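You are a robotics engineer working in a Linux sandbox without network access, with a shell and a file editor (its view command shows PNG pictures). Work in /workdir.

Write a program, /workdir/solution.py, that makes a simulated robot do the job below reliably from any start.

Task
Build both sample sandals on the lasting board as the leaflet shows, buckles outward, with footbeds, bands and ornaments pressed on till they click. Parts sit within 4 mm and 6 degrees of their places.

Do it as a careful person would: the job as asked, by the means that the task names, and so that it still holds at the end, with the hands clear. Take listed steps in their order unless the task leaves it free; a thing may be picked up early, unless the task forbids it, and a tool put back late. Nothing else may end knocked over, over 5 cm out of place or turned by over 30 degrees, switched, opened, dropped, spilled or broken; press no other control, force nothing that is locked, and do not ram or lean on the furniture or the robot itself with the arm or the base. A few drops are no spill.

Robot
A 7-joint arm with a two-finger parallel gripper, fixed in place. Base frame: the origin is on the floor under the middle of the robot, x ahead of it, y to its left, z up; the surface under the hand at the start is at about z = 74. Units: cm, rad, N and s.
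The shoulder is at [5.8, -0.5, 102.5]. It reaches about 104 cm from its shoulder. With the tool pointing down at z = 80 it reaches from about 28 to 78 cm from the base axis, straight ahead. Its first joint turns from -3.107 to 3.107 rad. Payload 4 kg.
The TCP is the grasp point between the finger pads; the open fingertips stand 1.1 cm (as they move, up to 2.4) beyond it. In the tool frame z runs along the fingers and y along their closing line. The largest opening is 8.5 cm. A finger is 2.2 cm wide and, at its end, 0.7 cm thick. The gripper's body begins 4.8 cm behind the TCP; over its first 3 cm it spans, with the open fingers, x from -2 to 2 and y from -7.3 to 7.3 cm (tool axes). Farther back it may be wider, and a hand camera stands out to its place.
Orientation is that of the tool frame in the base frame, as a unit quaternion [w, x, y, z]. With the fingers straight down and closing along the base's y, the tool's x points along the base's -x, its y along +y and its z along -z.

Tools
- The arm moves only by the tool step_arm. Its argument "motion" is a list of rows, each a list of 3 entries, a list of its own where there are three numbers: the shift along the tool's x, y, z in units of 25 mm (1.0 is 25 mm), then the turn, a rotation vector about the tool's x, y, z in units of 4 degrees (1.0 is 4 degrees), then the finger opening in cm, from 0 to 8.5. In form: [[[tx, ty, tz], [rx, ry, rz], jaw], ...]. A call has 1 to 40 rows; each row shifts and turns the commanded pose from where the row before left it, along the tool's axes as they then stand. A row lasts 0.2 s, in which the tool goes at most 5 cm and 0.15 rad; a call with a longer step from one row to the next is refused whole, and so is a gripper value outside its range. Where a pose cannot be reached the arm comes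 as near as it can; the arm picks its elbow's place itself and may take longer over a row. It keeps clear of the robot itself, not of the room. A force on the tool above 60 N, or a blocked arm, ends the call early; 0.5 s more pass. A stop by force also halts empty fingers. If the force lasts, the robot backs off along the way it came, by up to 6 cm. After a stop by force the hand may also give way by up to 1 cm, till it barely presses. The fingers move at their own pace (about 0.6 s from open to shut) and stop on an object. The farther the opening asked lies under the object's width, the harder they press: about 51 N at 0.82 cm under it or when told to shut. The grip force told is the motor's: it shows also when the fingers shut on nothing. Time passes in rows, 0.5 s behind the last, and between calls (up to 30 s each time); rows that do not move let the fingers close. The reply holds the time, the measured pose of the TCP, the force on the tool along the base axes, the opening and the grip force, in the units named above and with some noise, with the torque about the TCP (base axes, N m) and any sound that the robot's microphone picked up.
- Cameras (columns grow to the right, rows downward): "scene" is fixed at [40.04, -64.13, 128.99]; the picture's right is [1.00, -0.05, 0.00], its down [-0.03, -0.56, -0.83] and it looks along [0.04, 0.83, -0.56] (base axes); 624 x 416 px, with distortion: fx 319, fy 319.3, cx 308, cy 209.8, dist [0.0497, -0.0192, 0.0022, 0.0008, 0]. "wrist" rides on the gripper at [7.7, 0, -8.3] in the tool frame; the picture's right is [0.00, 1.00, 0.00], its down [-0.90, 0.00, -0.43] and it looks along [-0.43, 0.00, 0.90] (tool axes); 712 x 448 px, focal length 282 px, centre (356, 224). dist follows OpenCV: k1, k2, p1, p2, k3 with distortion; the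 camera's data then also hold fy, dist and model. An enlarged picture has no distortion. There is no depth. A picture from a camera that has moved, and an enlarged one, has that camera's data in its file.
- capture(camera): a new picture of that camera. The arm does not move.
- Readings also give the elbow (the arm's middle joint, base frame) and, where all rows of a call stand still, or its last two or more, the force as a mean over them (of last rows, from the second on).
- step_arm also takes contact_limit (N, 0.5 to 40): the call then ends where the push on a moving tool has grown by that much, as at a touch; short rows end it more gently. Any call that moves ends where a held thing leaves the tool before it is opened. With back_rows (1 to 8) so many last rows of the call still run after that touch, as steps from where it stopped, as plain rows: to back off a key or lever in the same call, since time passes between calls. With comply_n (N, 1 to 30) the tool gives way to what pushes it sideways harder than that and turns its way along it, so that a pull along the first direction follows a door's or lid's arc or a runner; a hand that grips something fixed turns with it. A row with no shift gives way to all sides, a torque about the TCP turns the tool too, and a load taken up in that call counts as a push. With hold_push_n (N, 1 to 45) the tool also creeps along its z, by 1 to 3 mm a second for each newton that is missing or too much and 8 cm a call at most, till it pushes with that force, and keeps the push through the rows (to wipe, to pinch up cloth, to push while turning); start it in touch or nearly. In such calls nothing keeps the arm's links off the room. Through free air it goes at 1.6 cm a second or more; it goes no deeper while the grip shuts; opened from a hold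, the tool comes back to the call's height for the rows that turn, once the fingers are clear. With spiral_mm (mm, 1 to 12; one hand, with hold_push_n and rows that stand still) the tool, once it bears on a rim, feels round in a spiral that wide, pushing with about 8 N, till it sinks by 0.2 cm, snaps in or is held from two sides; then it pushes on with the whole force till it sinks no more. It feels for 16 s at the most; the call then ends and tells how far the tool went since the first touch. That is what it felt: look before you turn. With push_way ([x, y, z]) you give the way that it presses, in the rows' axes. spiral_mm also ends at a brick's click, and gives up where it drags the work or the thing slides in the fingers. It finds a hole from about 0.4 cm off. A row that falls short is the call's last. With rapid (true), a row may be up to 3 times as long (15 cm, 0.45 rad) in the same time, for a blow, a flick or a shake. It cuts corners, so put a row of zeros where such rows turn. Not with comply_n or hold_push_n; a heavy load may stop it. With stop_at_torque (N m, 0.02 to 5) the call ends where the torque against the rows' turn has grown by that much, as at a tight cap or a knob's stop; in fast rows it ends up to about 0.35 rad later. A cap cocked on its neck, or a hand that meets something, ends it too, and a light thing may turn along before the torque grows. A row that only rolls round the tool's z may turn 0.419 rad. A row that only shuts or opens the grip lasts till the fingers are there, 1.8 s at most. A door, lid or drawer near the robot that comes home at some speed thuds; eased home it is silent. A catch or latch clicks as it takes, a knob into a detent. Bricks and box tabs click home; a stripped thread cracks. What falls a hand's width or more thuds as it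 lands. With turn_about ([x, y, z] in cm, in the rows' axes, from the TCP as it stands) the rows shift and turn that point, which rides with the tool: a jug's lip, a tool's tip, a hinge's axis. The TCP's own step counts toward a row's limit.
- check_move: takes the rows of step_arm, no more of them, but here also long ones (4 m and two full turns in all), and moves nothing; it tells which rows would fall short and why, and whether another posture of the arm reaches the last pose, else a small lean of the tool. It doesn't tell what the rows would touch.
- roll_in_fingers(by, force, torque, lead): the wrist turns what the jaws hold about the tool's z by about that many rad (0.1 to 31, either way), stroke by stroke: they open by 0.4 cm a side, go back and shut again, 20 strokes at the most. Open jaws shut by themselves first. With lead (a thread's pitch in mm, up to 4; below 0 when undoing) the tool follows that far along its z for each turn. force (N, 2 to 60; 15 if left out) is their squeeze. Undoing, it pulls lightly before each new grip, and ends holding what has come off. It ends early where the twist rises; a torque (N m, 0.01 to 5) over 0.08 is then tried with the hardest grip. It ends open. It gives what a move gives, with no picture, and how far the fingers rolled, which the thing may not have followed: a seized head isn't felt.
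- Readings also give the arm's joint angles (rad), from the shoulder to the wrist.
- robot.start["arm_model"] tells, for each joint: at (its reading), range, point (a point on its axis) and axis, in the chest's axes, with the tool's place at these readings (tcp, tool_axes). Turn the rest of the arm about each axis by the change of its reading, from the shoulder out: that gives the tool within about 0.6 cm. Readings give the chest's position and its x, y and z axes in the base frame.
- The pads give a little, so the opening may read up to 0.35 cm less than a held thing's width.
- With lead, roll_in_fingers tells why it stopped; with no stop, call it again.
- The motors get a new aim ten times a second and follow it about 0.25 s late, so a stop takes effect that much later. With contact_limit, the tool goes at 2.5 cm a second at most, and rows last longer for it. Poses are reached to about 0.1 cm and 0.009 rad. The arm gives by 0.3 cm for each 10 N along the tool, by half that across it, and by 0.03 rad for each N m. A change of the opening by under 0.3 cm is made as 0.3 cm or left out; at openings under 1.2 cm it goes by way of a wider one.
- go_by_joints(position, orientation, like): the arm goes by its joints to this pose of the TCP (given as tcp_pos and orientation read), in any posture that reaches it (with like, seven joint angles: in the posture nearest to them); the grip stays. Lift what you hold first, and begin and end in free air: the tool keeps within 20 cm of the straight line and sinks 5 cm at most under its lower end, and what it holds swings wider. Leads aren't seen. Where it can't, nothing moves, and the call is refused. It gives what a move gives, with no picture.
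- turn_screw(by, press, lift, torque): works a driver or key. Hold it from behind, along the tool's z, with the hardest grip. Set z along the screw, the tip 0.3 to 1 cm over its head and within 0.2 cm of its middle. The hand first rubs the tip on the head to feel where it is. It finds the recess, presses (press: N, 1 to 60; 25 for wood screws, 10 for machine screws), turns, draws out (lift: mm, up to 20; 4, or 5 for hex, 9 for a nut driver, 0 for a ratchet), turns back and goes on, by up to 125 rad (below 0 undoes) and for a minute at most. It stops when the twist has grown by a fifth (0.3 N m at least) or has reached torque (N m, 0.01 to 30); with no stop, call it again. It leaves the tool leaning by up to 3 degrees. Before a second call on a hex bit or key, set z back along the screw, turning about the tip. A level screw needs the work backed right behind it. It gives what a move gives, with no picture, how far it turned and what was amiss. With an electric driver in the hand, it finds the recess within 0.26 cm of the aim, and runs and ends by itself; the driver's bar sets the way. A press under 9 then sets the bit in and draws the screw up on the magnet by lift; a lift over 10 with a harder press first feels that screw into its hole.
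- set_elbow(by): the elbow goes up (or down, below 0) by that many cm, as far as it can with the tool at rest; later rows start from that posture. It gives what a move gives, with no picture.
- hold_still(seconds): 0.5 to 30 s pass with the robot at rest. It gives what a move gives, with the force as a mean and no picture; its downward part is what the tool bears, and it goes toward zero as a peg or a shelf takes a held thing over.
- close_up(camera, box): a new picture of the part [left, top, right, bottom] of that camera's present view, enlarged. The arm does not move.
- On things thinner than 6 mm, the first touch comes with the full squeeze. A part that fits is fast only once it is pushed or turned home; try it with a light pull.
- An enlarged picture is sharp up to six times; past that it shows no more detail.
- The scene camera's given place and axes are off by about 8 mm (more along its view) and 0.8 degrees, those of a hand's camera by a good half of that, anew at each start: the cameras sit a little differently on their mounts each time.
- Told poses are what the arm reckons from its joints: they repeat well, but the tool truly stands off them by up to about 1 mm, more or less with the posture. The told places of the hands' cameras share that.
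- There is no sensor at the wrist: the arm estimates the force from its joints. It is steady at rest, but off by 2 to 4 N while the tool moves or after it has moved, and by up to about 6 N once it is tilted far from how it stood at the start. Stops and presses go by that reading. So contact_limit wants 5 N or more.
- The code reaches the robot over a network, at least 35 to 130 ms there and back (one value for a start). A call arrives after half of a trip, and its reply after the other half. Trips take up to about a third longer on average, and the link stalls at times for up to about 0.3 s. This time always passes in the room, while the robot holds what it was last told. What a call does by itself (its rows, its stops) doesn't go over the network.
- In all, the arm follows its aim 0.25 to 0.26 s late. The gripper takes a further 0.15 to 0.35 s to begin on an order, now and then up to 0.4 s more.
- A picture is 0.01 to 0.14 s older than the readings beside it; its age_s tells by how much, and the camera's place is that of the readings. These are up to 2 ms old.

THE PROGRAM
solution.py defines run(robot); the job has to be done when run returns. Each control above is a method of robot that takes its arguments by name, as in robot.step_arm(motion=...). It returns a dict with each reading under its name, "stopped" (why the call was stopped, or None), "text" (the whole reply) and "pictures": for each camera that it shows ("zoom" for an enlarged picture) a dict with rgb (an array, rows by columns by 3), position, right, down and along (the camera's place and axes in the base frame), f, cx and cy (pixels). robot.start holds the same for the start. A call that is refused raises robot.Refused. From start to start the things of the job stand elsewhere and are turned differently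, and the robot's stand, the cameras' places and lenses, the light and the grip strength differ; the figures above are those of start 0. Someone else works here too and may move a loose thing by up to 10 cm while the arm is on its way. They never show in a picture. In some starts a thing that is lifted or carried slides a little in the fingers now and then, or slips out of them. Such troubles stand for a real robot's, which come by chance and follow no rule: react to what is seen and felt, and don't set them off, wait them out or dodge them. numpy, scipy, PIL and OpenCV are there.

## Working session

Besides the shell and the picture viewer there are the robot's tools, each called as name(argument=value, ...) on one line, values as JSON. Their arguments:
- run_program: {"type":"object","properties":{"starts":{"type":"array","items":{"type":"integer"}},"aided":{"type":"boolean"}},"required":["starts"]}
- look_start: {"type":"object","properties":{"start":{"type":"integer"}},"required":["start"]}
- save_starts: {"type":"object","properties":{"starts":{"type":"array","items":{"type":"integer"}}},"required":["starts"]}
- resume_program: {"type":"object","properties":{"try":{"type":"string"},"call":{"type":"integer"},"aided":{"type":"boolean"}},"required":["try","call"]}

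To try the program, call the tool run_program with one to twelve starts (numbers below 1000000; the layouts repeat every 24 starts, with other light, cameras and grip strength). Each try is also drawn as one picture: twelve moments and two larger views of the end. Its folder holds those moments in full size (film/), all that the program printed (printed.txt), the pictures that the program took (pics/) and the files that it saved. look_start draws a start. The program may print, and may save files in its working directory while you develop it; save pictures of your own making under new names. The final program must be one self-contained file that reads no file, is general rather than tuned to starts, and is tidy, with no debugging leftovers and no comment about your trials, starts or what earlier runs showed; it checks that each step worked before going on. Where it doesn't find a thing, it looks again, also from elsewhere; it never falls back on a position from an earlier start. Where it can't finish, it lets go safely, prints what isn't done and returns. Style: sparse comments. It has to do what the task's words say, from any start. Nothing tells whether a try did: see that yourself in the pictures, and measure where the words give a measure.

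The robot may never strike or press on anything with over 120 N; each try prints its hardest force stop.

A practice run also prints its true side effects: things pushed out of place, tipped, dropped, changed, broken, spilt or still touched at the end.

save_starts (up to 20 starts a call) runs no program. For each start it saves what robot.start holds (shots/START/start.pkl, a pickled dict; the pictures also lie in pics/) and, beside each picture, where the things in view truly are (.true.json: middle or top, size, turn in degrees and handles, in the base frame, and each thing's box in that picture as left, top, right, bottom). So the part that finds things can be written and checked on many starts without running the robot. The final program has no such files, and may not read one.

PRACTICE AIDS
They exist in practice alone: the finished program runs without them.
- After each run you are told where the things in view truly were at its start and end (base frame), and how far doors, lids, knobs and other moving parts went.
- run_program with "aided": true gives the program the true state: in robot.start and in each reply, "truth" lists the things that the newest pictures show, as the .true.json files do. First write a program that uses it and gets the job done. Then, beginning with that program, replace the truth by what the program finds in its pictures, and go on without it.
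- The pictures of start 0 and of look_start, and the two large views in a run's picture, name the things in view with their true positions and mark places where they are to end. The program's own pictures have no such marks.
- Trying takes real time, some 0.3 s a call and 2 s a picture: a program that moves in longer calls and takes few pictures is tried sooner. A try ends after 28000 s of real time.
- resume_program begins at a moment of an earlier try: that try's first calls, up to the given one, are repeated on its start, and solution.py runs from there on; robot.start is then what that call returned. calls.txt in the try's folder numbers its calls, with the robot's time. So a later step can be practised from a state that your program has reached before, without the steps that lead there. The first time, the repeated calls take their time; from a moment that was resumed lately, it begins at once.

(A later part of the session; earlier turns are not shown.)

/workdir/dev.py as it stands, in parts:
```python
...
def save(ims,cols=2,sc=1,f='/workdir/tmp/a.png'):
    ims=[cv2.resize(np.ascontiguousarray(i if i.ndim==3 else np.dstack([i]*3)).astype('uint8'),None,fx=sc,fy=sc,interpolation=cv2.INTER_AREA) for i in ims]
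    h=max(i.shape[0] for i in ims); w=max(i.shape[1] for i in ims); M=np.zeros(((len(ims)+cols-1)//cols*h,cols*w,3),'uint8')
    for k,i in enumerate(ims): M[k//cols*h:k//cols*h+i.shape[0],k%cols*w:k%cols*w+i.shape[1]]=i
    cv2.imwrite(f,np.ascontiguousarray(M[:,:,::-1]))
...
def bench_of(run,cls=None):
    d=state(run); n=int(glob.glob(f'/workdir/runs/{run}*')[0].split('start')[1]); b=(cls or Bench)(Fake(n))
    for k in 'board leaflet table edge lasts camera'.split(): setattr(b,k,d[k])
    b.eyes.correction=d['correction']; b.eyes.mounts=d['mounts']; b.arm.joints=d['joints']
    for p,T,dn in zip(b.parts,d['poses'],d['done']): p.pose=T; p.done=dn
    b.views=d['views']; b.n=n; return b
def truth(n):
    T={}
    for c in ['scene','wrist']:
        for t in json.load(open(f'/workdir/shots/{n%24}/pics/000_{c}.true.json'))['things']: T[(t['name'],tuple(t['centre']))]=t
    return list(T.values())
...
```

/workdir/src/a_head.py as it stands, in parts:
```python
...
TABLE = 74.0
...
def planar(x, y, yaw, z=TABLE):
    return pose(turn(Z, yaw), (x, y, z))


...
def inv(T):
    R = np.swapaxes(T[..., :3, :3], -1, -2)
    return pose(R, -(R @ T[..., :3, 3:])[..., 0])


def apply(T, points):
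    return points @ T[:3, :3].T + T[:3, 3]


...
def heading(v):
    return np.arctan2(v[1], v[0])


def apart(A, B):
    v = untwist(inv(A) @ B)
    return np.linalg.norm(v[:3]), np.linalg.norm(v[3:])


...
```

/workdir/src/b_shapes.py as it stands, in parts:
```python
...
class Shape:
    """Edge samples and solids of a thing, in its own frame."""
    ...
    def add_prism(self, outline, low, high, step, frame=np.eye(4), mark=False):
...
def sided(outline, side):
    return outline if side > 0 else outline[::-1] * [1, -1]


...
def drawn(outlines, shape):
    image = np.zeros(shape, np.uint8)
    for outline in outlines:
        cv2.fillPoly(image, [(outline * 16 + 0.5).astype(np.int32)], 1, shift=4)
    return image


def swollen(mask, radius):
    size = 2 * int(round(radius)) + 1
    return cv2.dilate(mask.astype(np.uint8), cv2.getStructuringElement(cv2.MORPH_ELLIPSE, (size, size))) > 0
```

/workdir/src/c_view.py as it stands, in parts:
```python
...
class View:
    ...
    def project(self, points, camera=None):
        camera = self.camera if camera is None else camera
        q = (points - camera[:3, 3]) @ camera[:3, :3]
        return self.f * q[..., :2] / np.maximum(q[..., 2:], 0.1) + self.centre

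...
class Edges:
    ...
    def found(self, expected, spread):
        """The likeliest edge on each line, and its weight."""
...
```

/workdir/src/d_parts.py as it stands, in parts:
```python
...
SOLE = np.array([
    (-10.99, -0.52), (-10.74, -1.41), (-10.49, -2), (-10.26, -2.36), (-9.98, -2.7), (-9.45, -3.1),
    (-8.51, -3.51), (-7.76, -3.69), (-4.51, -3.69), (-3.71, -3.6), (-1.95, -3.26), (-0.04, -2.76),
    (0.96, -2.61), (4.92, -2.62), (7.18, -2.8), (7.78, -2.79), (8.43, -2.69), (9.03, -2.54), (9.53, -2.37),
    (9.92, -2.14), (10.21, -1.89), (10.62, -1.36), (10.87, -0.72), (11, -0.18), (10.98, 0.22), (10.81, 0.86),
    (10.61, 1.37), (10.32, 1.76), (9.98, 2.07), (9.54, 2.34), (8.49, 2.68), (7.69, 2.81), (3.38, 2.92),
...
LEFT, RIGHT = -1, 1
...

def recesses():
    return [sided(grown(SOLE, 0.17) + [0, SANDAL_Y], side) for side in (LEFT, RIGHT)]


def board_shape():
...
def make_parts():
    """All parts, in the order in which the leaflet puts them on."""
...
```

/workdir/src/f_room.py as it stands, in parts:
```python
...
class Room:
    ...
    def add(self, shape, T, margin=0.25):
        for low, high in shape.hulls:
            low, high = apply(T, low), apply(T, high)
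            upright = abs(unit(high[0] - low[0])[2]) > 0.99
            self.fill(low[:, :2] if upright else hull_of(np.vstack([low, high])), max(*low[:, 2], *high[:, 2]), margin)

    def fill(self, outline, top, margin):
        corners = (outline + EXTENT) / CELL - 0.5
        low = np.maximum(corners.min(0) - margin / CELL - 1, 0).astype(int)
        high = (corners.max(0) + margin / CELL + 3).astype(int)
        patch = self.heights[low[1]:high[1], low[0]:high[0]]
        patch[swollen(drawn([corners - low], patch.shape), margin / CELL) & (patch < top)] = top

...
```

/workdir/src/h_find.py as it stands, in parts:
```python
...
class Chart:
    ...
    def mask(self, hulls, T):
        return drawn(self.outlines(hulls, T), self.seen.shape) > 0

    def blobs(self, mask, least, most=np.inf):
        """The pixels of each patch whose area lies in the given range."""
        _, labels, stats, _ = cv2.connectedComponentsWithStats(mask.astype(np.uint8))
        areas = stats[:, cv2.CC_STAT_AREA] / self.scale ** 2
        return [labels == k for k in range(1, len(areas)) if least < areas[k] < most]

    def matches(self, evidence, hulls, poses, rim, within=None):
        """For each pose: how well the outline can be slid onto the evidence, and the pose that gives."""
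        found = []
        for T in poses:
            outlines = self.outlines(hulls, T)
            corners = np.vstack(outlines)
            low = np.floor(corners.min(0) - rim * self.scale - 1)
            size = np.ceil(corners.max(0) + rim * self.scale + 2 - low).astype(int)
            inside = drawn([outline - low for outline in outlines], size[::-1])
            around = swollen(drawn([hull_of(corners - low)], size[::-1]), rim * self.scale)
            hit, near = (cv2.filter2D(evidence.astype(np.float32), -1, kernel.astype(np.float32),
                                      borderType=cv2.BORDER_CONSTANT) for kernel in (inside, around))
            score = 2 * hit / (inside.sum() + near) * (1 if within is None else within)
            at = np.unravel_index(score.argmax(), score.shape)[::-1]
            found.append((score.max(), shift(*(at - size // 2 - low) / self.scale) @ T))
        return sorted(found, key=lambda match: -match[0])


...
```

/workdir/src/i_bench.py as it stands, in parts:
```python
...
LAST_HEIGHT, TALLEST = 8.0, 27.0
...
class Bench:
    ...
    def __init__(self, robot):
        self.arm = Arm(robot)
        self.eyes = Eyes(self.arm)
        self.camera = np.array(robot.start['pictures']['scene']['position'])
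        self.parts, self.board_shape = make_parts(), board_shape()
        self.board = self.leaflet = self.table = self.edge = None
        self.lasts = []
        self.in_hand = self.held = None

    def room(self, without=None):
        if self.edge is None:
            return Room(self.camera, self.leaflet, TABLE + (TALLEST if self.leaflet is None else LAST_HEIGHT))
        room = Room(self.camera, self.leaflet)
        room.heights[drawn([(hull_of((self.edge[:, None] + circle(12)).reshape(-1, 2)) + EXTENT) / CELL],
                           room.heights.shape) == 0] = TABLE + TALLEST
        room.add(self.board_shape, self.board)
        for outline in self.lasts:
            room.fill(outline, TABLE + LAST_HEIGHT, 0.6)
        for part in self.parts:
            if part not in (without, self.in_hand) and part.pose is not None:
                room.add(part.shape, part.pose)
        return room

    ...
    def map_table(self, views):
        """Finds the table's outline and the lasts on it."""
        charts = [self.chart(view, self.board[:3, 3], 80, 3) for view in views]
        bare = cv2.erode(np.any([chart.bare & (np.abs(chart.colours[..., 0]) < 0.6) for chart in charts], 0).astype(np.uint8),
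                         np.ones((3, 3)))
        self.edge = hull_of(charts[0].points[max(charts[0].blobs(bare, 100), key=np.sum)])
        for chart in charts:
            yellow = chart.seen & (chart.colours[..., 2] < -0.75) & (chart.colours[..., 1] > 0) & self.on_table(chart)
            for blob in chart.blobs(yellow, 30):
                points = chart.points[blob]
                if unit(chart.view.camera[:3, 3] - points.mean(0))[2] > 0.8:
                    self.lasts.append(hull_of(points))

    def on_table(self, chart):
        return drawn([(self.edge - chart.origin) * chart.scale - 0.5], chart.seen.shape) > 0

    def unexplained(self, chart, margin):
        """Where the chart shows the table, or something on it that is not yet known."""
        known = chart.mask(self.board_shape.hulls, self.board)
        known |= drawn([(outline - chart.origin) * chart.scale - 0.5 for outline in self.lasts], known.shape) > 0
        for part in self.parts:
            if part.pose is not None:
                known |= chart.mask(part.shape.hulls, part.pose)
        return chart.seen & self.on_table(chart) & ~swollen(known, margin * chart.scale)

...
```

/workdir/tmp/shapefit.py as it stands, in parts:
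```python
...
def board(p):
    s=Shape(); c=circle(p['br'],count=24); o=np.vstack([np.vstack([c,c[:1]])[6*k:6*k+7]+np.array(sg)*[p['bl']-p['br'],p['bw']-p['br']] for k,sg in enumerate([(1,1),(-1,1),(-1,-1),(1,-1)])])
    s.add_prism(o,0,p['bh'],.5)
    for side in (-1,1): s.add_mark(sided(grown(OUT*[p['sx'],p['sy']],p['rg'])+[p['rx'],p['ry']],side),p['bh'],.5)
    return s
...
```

View /workdir/tmp/a.png

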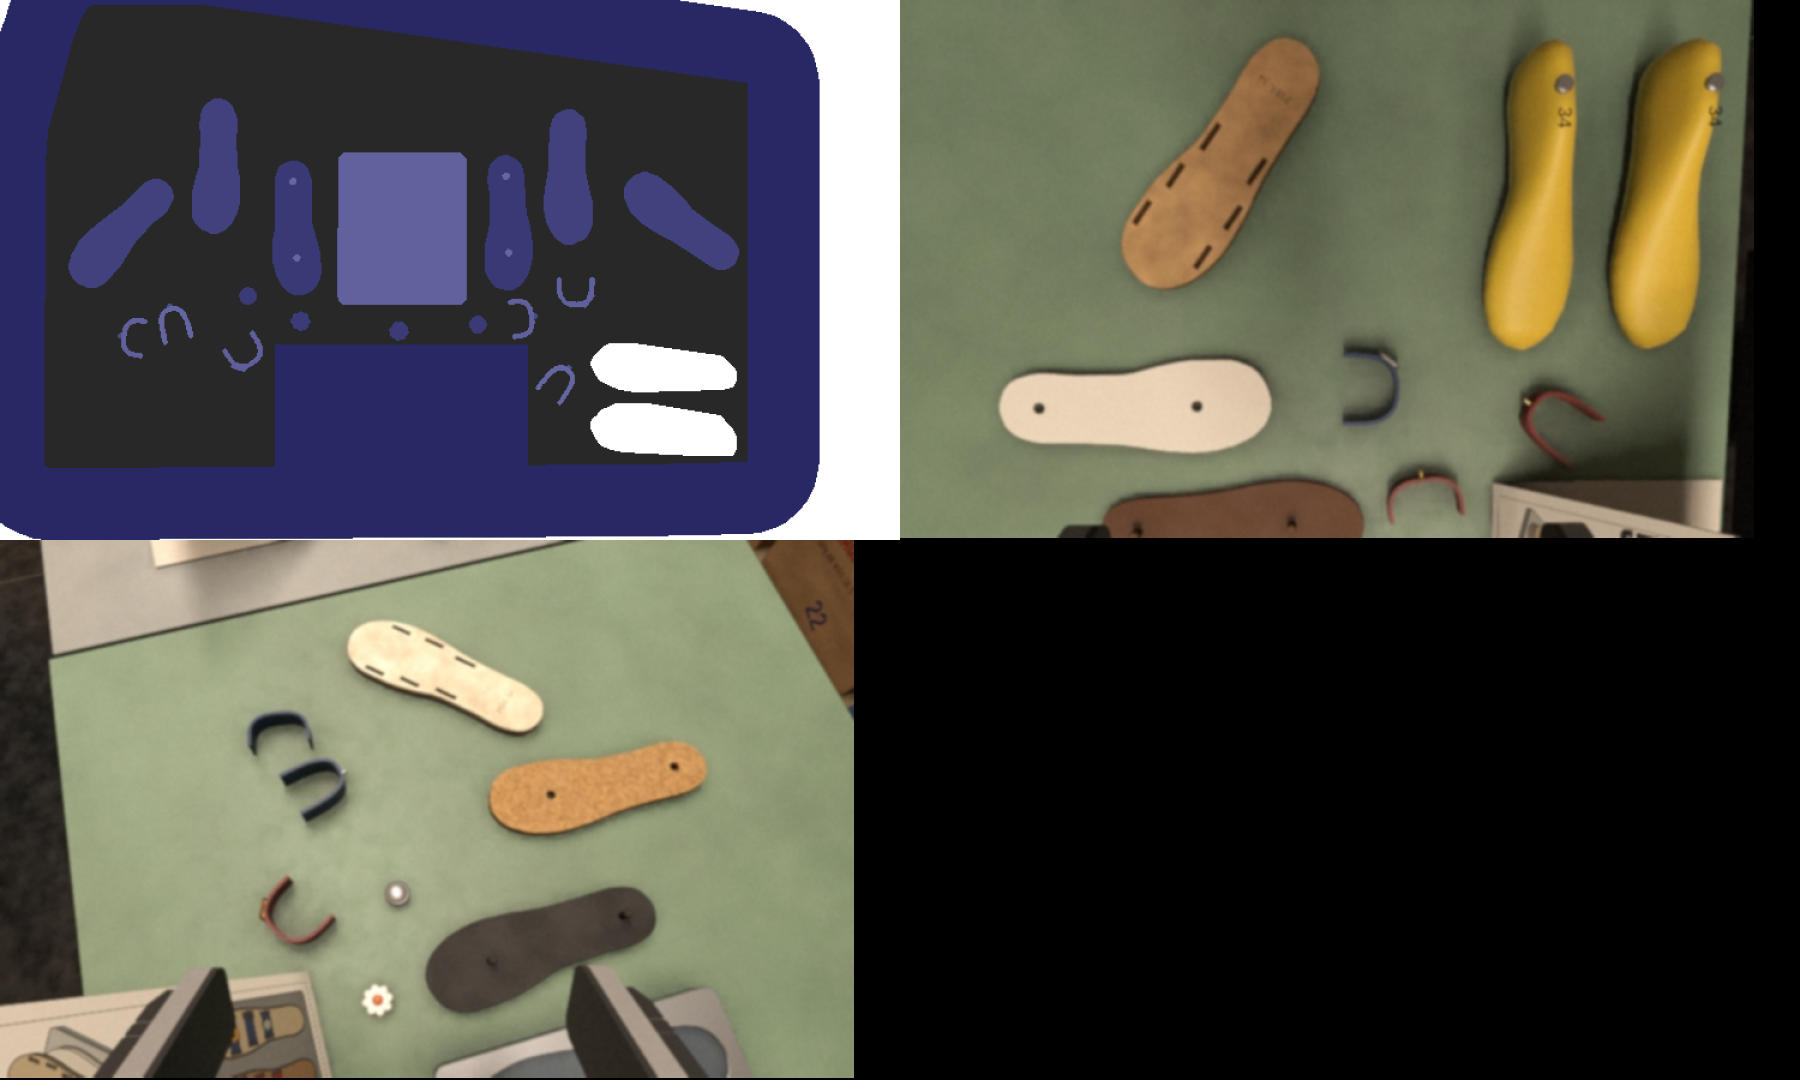

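```bash
cd /workdir && cat > tmp/v2.py <<'EOF'
exec(open('/workdir/dev.py').read())
print([ (t['name'],t['centre'],t['size']) for n in (0,1,3) for t in truth(n) if 'last' in t['name'] and 'board' not in t['name']])
def last_shape():
    shape = Shape()
    for start, width, top in ((-11, 1.0, 2.6), (-5, 0.8, 4.2), (-1.5, 0.6, 6.2), (2, 0.45, 7.6)):
        shape.add_prism(SOLE[SOLE[:, 0] > start] * [1, width], 0, top, 1.0)
    return shape
sh=last_shape(); ims=[]
for r in ('013_start0','013_start1'):
    b=bench_of(r)
    Ts=[b.board@planar(x,-43,-np.pi/2,0) for x in (-23,-33)]
    for v in b.views:
        c=np.vstack([apply(T,np.vstack([x for h in sh.hulls for x in h])) for T in Ts]); px=v.project(c)
        if ((px>0)&(px<v.size)).all(1).mean()<.45: continue
        im=np.ascontiguousarray(cv2.resize(v.rgb,None,fx=2,fy=2).clip(0,255).astype('uint8'))
        for T in Ts:
            for lo,hi in sh.hulls: cv2.polylines(im,[(v.project(apply(T,hi))*2).astype(np.int32)],True,(255,0,255),1)
        lo=np.clip(px.min(0)*2-20,0,None).astype(int); hi=(px.max(0)*2+20).astype(int)
        ims.append(im[lo[1]:hi[1],lo[0]:hi[0]][:600,:600])
save(ims[:6],3)
EOF
python tmp/v2.py
```

```text
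[]
```

View /workdir/tmp/a.png

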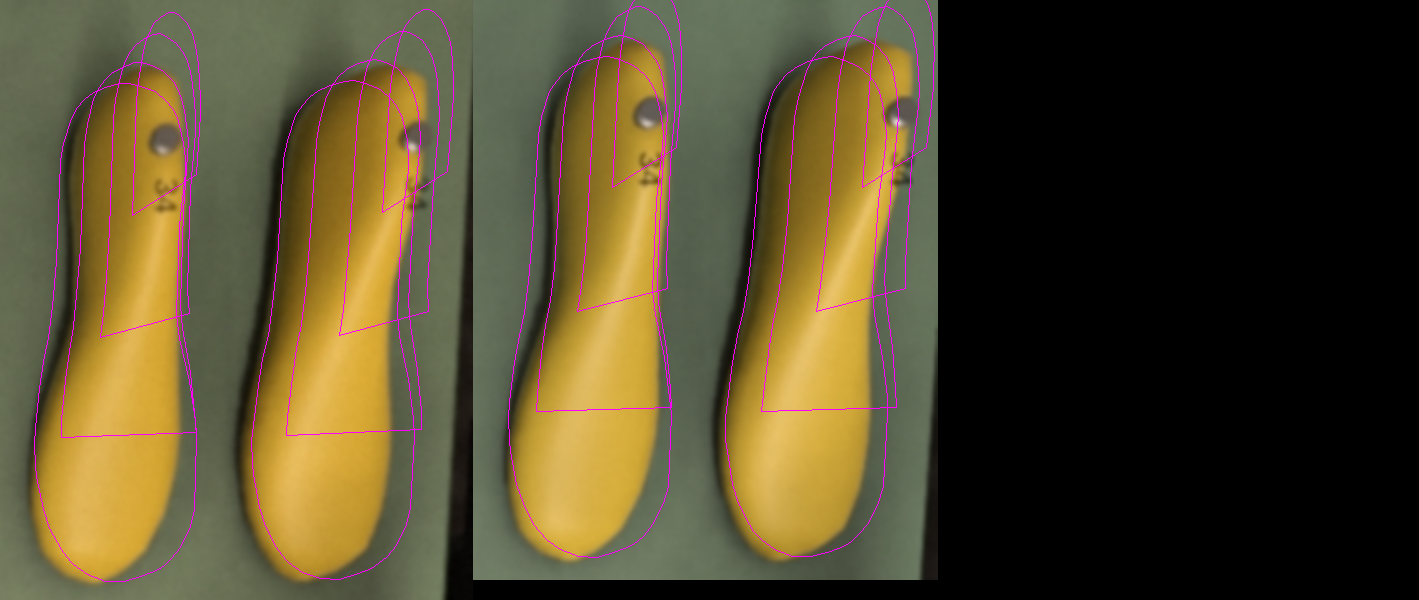

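```bash
cd /workdir && python - <<'EOF'
p='/workdir/src/d_parts.py'; s=open(p).read()
s=s.replace('''def recesses():''','''def last_shape():
    shape = Shape()
    for start, scale, top in ((-12, (1, 1), 3.2), (-8.3, (0.95, 0.85), 4.5), (-5.3, (0.9, 0.7), 6), (-1.6, (0.85, 0.5), 7.8)):
        shape.add_prism(sided(SOLE[SOLE[:, 0] > start] * scale, LEFT), 0, top, 2.0)
    return shape


def recesses():''')
open(p,'w').write(s)
p='/workdir/src/i_bench.py'; s=open(p).read()
s=s.replace('''        for outline in self.lasts:
            room.fill(outline, TABLE + LAST_HEIGHT, 0.6)
''','''        for place in self.lasts:
            room.add(self.last_shape, place, 0.6)
''')
s=s.replace("self.parts, self.board_shape = make_parts(), board_shape()","self.parts, self.board_shape, self.last_shape = make_parts(), board_shape(), last_shape()")
a=s.index("        for chart in charts:\n            yellow"); b=s.index("    def on_table")
s=s[:a]+'''        found = []
        for chart in charts:
            yellow = chart.seen & (chart.colours[..., 2] < -0.75) & (chart.colours[..., 1] > 0) & self.on_table(chart)
            for blob in chart.blobs(yellow, 30):
                poses = [planar(*chart.points[blob].mean(0)[:2], yaw) for yaw in np.radians(range(0, 360, 6))]
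                found.append(chart.matches(blob, self.last_shape.hulls, poses, 1.0)[0])
        self.lasts = []
        for _, place in sorted(found, key=lambda match: -match[0]):
            if all(apart(place, other)[0] > 7 for other in self.lasts):
                self.lasts.append(place)

'''+s[b:]
s=s.replace('''        known |= drawn([(outline - chart.origin) * chart.scale - 0.5 for outline in self.lasts], known.shape) > 0
''','''        for place in self.lasts:
            known |= swollen(chart.mask(self.last_shape.hulls, place), 0.4 * chart.scale)
''')
open(p,'w').write(s)
EOF
cat > tmp/v2.py <<'EOF'
exec(open('/workdir/dev.py').read())
for r in ('013_start0','013_start1','012_start19','011_start3','011_start5'):
    b=bench_of(r); V=b.views
    k=[i for i in range(1,5) if np.linalg.norm(V[i].camera[:3,3]-V[i].tool[:3,3])>0][:4]
    t=time.time(); b.map_table(V[1:4]); print(r,[(np.round((inv(b.board)@T)[:2,3],1),round(np.degrees(heading((inv(b.board)@T)[:,0])))) for T in b.lasts],round(time.time()-t,1))
EOF
python tmp/v2.py
sed -i "s/    b.views=d\['views'\]; b.n=n; return b/    b.views=d['views']; b.n=n\n    if b.lasts and np.shape(b.lasts[0])!=(4,4): b.map_table(b.views[1:4])\n    return b/" dev.py; python tmp/p1.py 013_start0
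```

```text
013_start0 [(array([-23.2, -43.1]), 84), (array([-33.3, -43.2]), 84)] 3.1
013_start1 [(array([-23. , -42.9]), 84), (array([-33.5, -43.2]), 84)] 3.0
012_start19 [(array([-23.1, -43.3]), 84), (array([-33.3, -43.1]), 84)] 3.0
013_start0 -1out 0>0 | +1out 14>13 | -1mid drag24:1420>20 | +1mid 0>0 | -1foo 0>0 | +1foo drag45:14drag24:520>20 | -1ins -32>58,2>1 | +1ins -16>-16,43>-45 | -1buc 3>3,47>-41 | +1buc 3>3,51>-37 | -1toe 47>-41 | +1toe 28>28,51>-37 | -1con 0>0 | +1con 0>0 | -1flo 0>0 | +1flo 0>0Traceback (most recent call last):
  File "/workdir/tmp/v2.py", line 3, in <module>
    b=bench_of(r); V=b.views
  File "<string>", line 32, in bench_of
  File "<string>", line 24, in state
IndexError: list index out of range
```

```bash
cd /workdir; ls; wc -l src/*.py tmp/dbg.py tmp/x7.py; cat build.sh; cat tmp/dbg.py; cat tmp/x7.py
```

```text
build.sh
dev.py
dev_fit.py
dev_img.py
dev_kin.py
lg.sh
lib0.py
mont.py
pics
resume.py
runs
shots
solution.py
src
start0
tmp
   72 src/a_head.py
  106 src/b_shapes.py
  173 src/c_view.py
  199 src/d_parts.py
  115 src/e_arm.py
  155 src/f_room.py
   85 src/g_eyes.py
  158 src/h_find.py
  206 src/i_bench.py
  163 src/j_plan.py
  281 src/k_work.py
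   46 tmp/dbg.py
   10 tmp/x7.py
 1769 total
#!/bin/bash
# build.sh [extra files...]: concatenates src/*.py (+ extras) into solution.py
cd /workdir; cat src/*.py "$@" > solution.py; python3 -c "import ast;ast.parse(open('/workdir/solution.py').read())"; wc -l solution.py


import pickle, base64, time as _time
VIEWS, CALLS, LOG = [], [0], open('log.txt', 'w')
def log(*a):
    print(f'[{CALLS[0]}]', *a, file=LOG, flush=True)
def show(T):
    return 'None' if T is None else f'({T[0,3]:.2f},{T[1,3]:.2f},{T[2,3]:.2f} y{np.degrees(heading(T[:,1])):.1f} t{np.degrees(np.arccos(min(1,T[2,2]))):.1f})'
def tw(T):
    v = untwist(T); return '[%.2f %.2f %.2f | %.1f %.1f %.1f]' % (*v[:3], *np.degrees(v[3:]))
class Proxy:
    def __init__(s, robot):
        s.r, s.start, s.Refused = robot, robot.start, robot.Refused
    def __getattr__(s, name):
        def call(**k):
            try: out = getattr(s.r, name)(**k)
            except s.r.Refused as e:
                log(name, 'REFUSED', e); raise
            finally: CALLS[0] += 1
            if name in ('step_arm', 'hold_still') or out['stopped']:
                extra = [l for l in out['text'].split('\n') if l.split(':')[0] not in ('time','tcp_pos','orientation','contact_force','moment','finger_gap','finger_force','joint angles','elbow','chest position','chest axes')]
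                log('   ', name, len(k.get('motion', [])), {a: (np.round(b, 2).tolist()) for a, b in k.items() if a not in ('motion','like','position','orientation')} or '', out['tcp_pos'], 'F', out['contact_force'], 'gap', out['finger_gap'], out['finger_force'], out['stopped'] or '', *extra)
            return out
        return call
_look = Eyes.look
def look(self, points=None):
    v = _look(self, points); v.call = CALLS[0]; log('view', len(VIEWS)); VIEWS.append(v); return v
Eyes.look = look
def brief(b):
    return dict(board=b.board, leaflet=b.leaflet, table=b.table, edge=b.edge, lasts=b.lasts, camera=b.camera, correction=b.eyes.correction, mounts=b.eyes.mounts,
                poses=[p.pose for p in b.parts], done=[p.done for p in b.parts], joints=b.arm.joints, aim=b.arm.aim, jaw=b.arm.jaw, call=CALLS[0])
def dump(b, name='state.pkl'):
    pickle.dump(dict(brief(b), views=[dict(v.__dict__, rgb=v.rgb.round().astype(np.uint8)) for v in VIEWS]), open(name, 'wb'))
CKS = {}
def checkpoint(b, why=''):
    CKS[CALLS[0]] = pickle.dumps(brief(b)); pickle.dump(CKS, open('cks.pkl', 'wb')); log('CHECKPOINT', why)
def begin(robot, cls):
    r = Proxy(robot)
    if 'RESUME' not in globals(): return cls(r)
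    d = pickle.loads(base64.b64decode(RESUME)); CALLS[0] = d['call']
    r.start = dict(r.hold_still(seconds=0.5), pictures=r.capture(camera='wrist')['pictures']); r.start['pictures']['scene'] = dict(position=d['camera'])
    b = cls(r)
    for k in 'board leaflet table edge lasts'.split(): setattr(b, k, d[k])
    b.eyes.correction, b.eyes.mounts, b.arm.aim, b.arm.jaw = d['correction'], d['mounts'], d['aim'], d['jaw']
    for p, T, dn in zip(b.parts, d['poses'], d['done']): p.pose, p.done = T, dn
    return b
def run(robot):
    t = _time.time(); b = begin(robot, Builder)
    try:
        if b.edge is None:
            b.get_bearings(); checkpoint(b, 'survey')
        for part in b.parts:
            if not part.done: b.add(part)
        print('ALL DONE')
    except Trouble as e: print('GAVE UP', e)
    finally: dump(b); print(len(VIEWS), 'views', CALLS, round(_time.time() - t), 's cpu', round(_time.process_time()))
```

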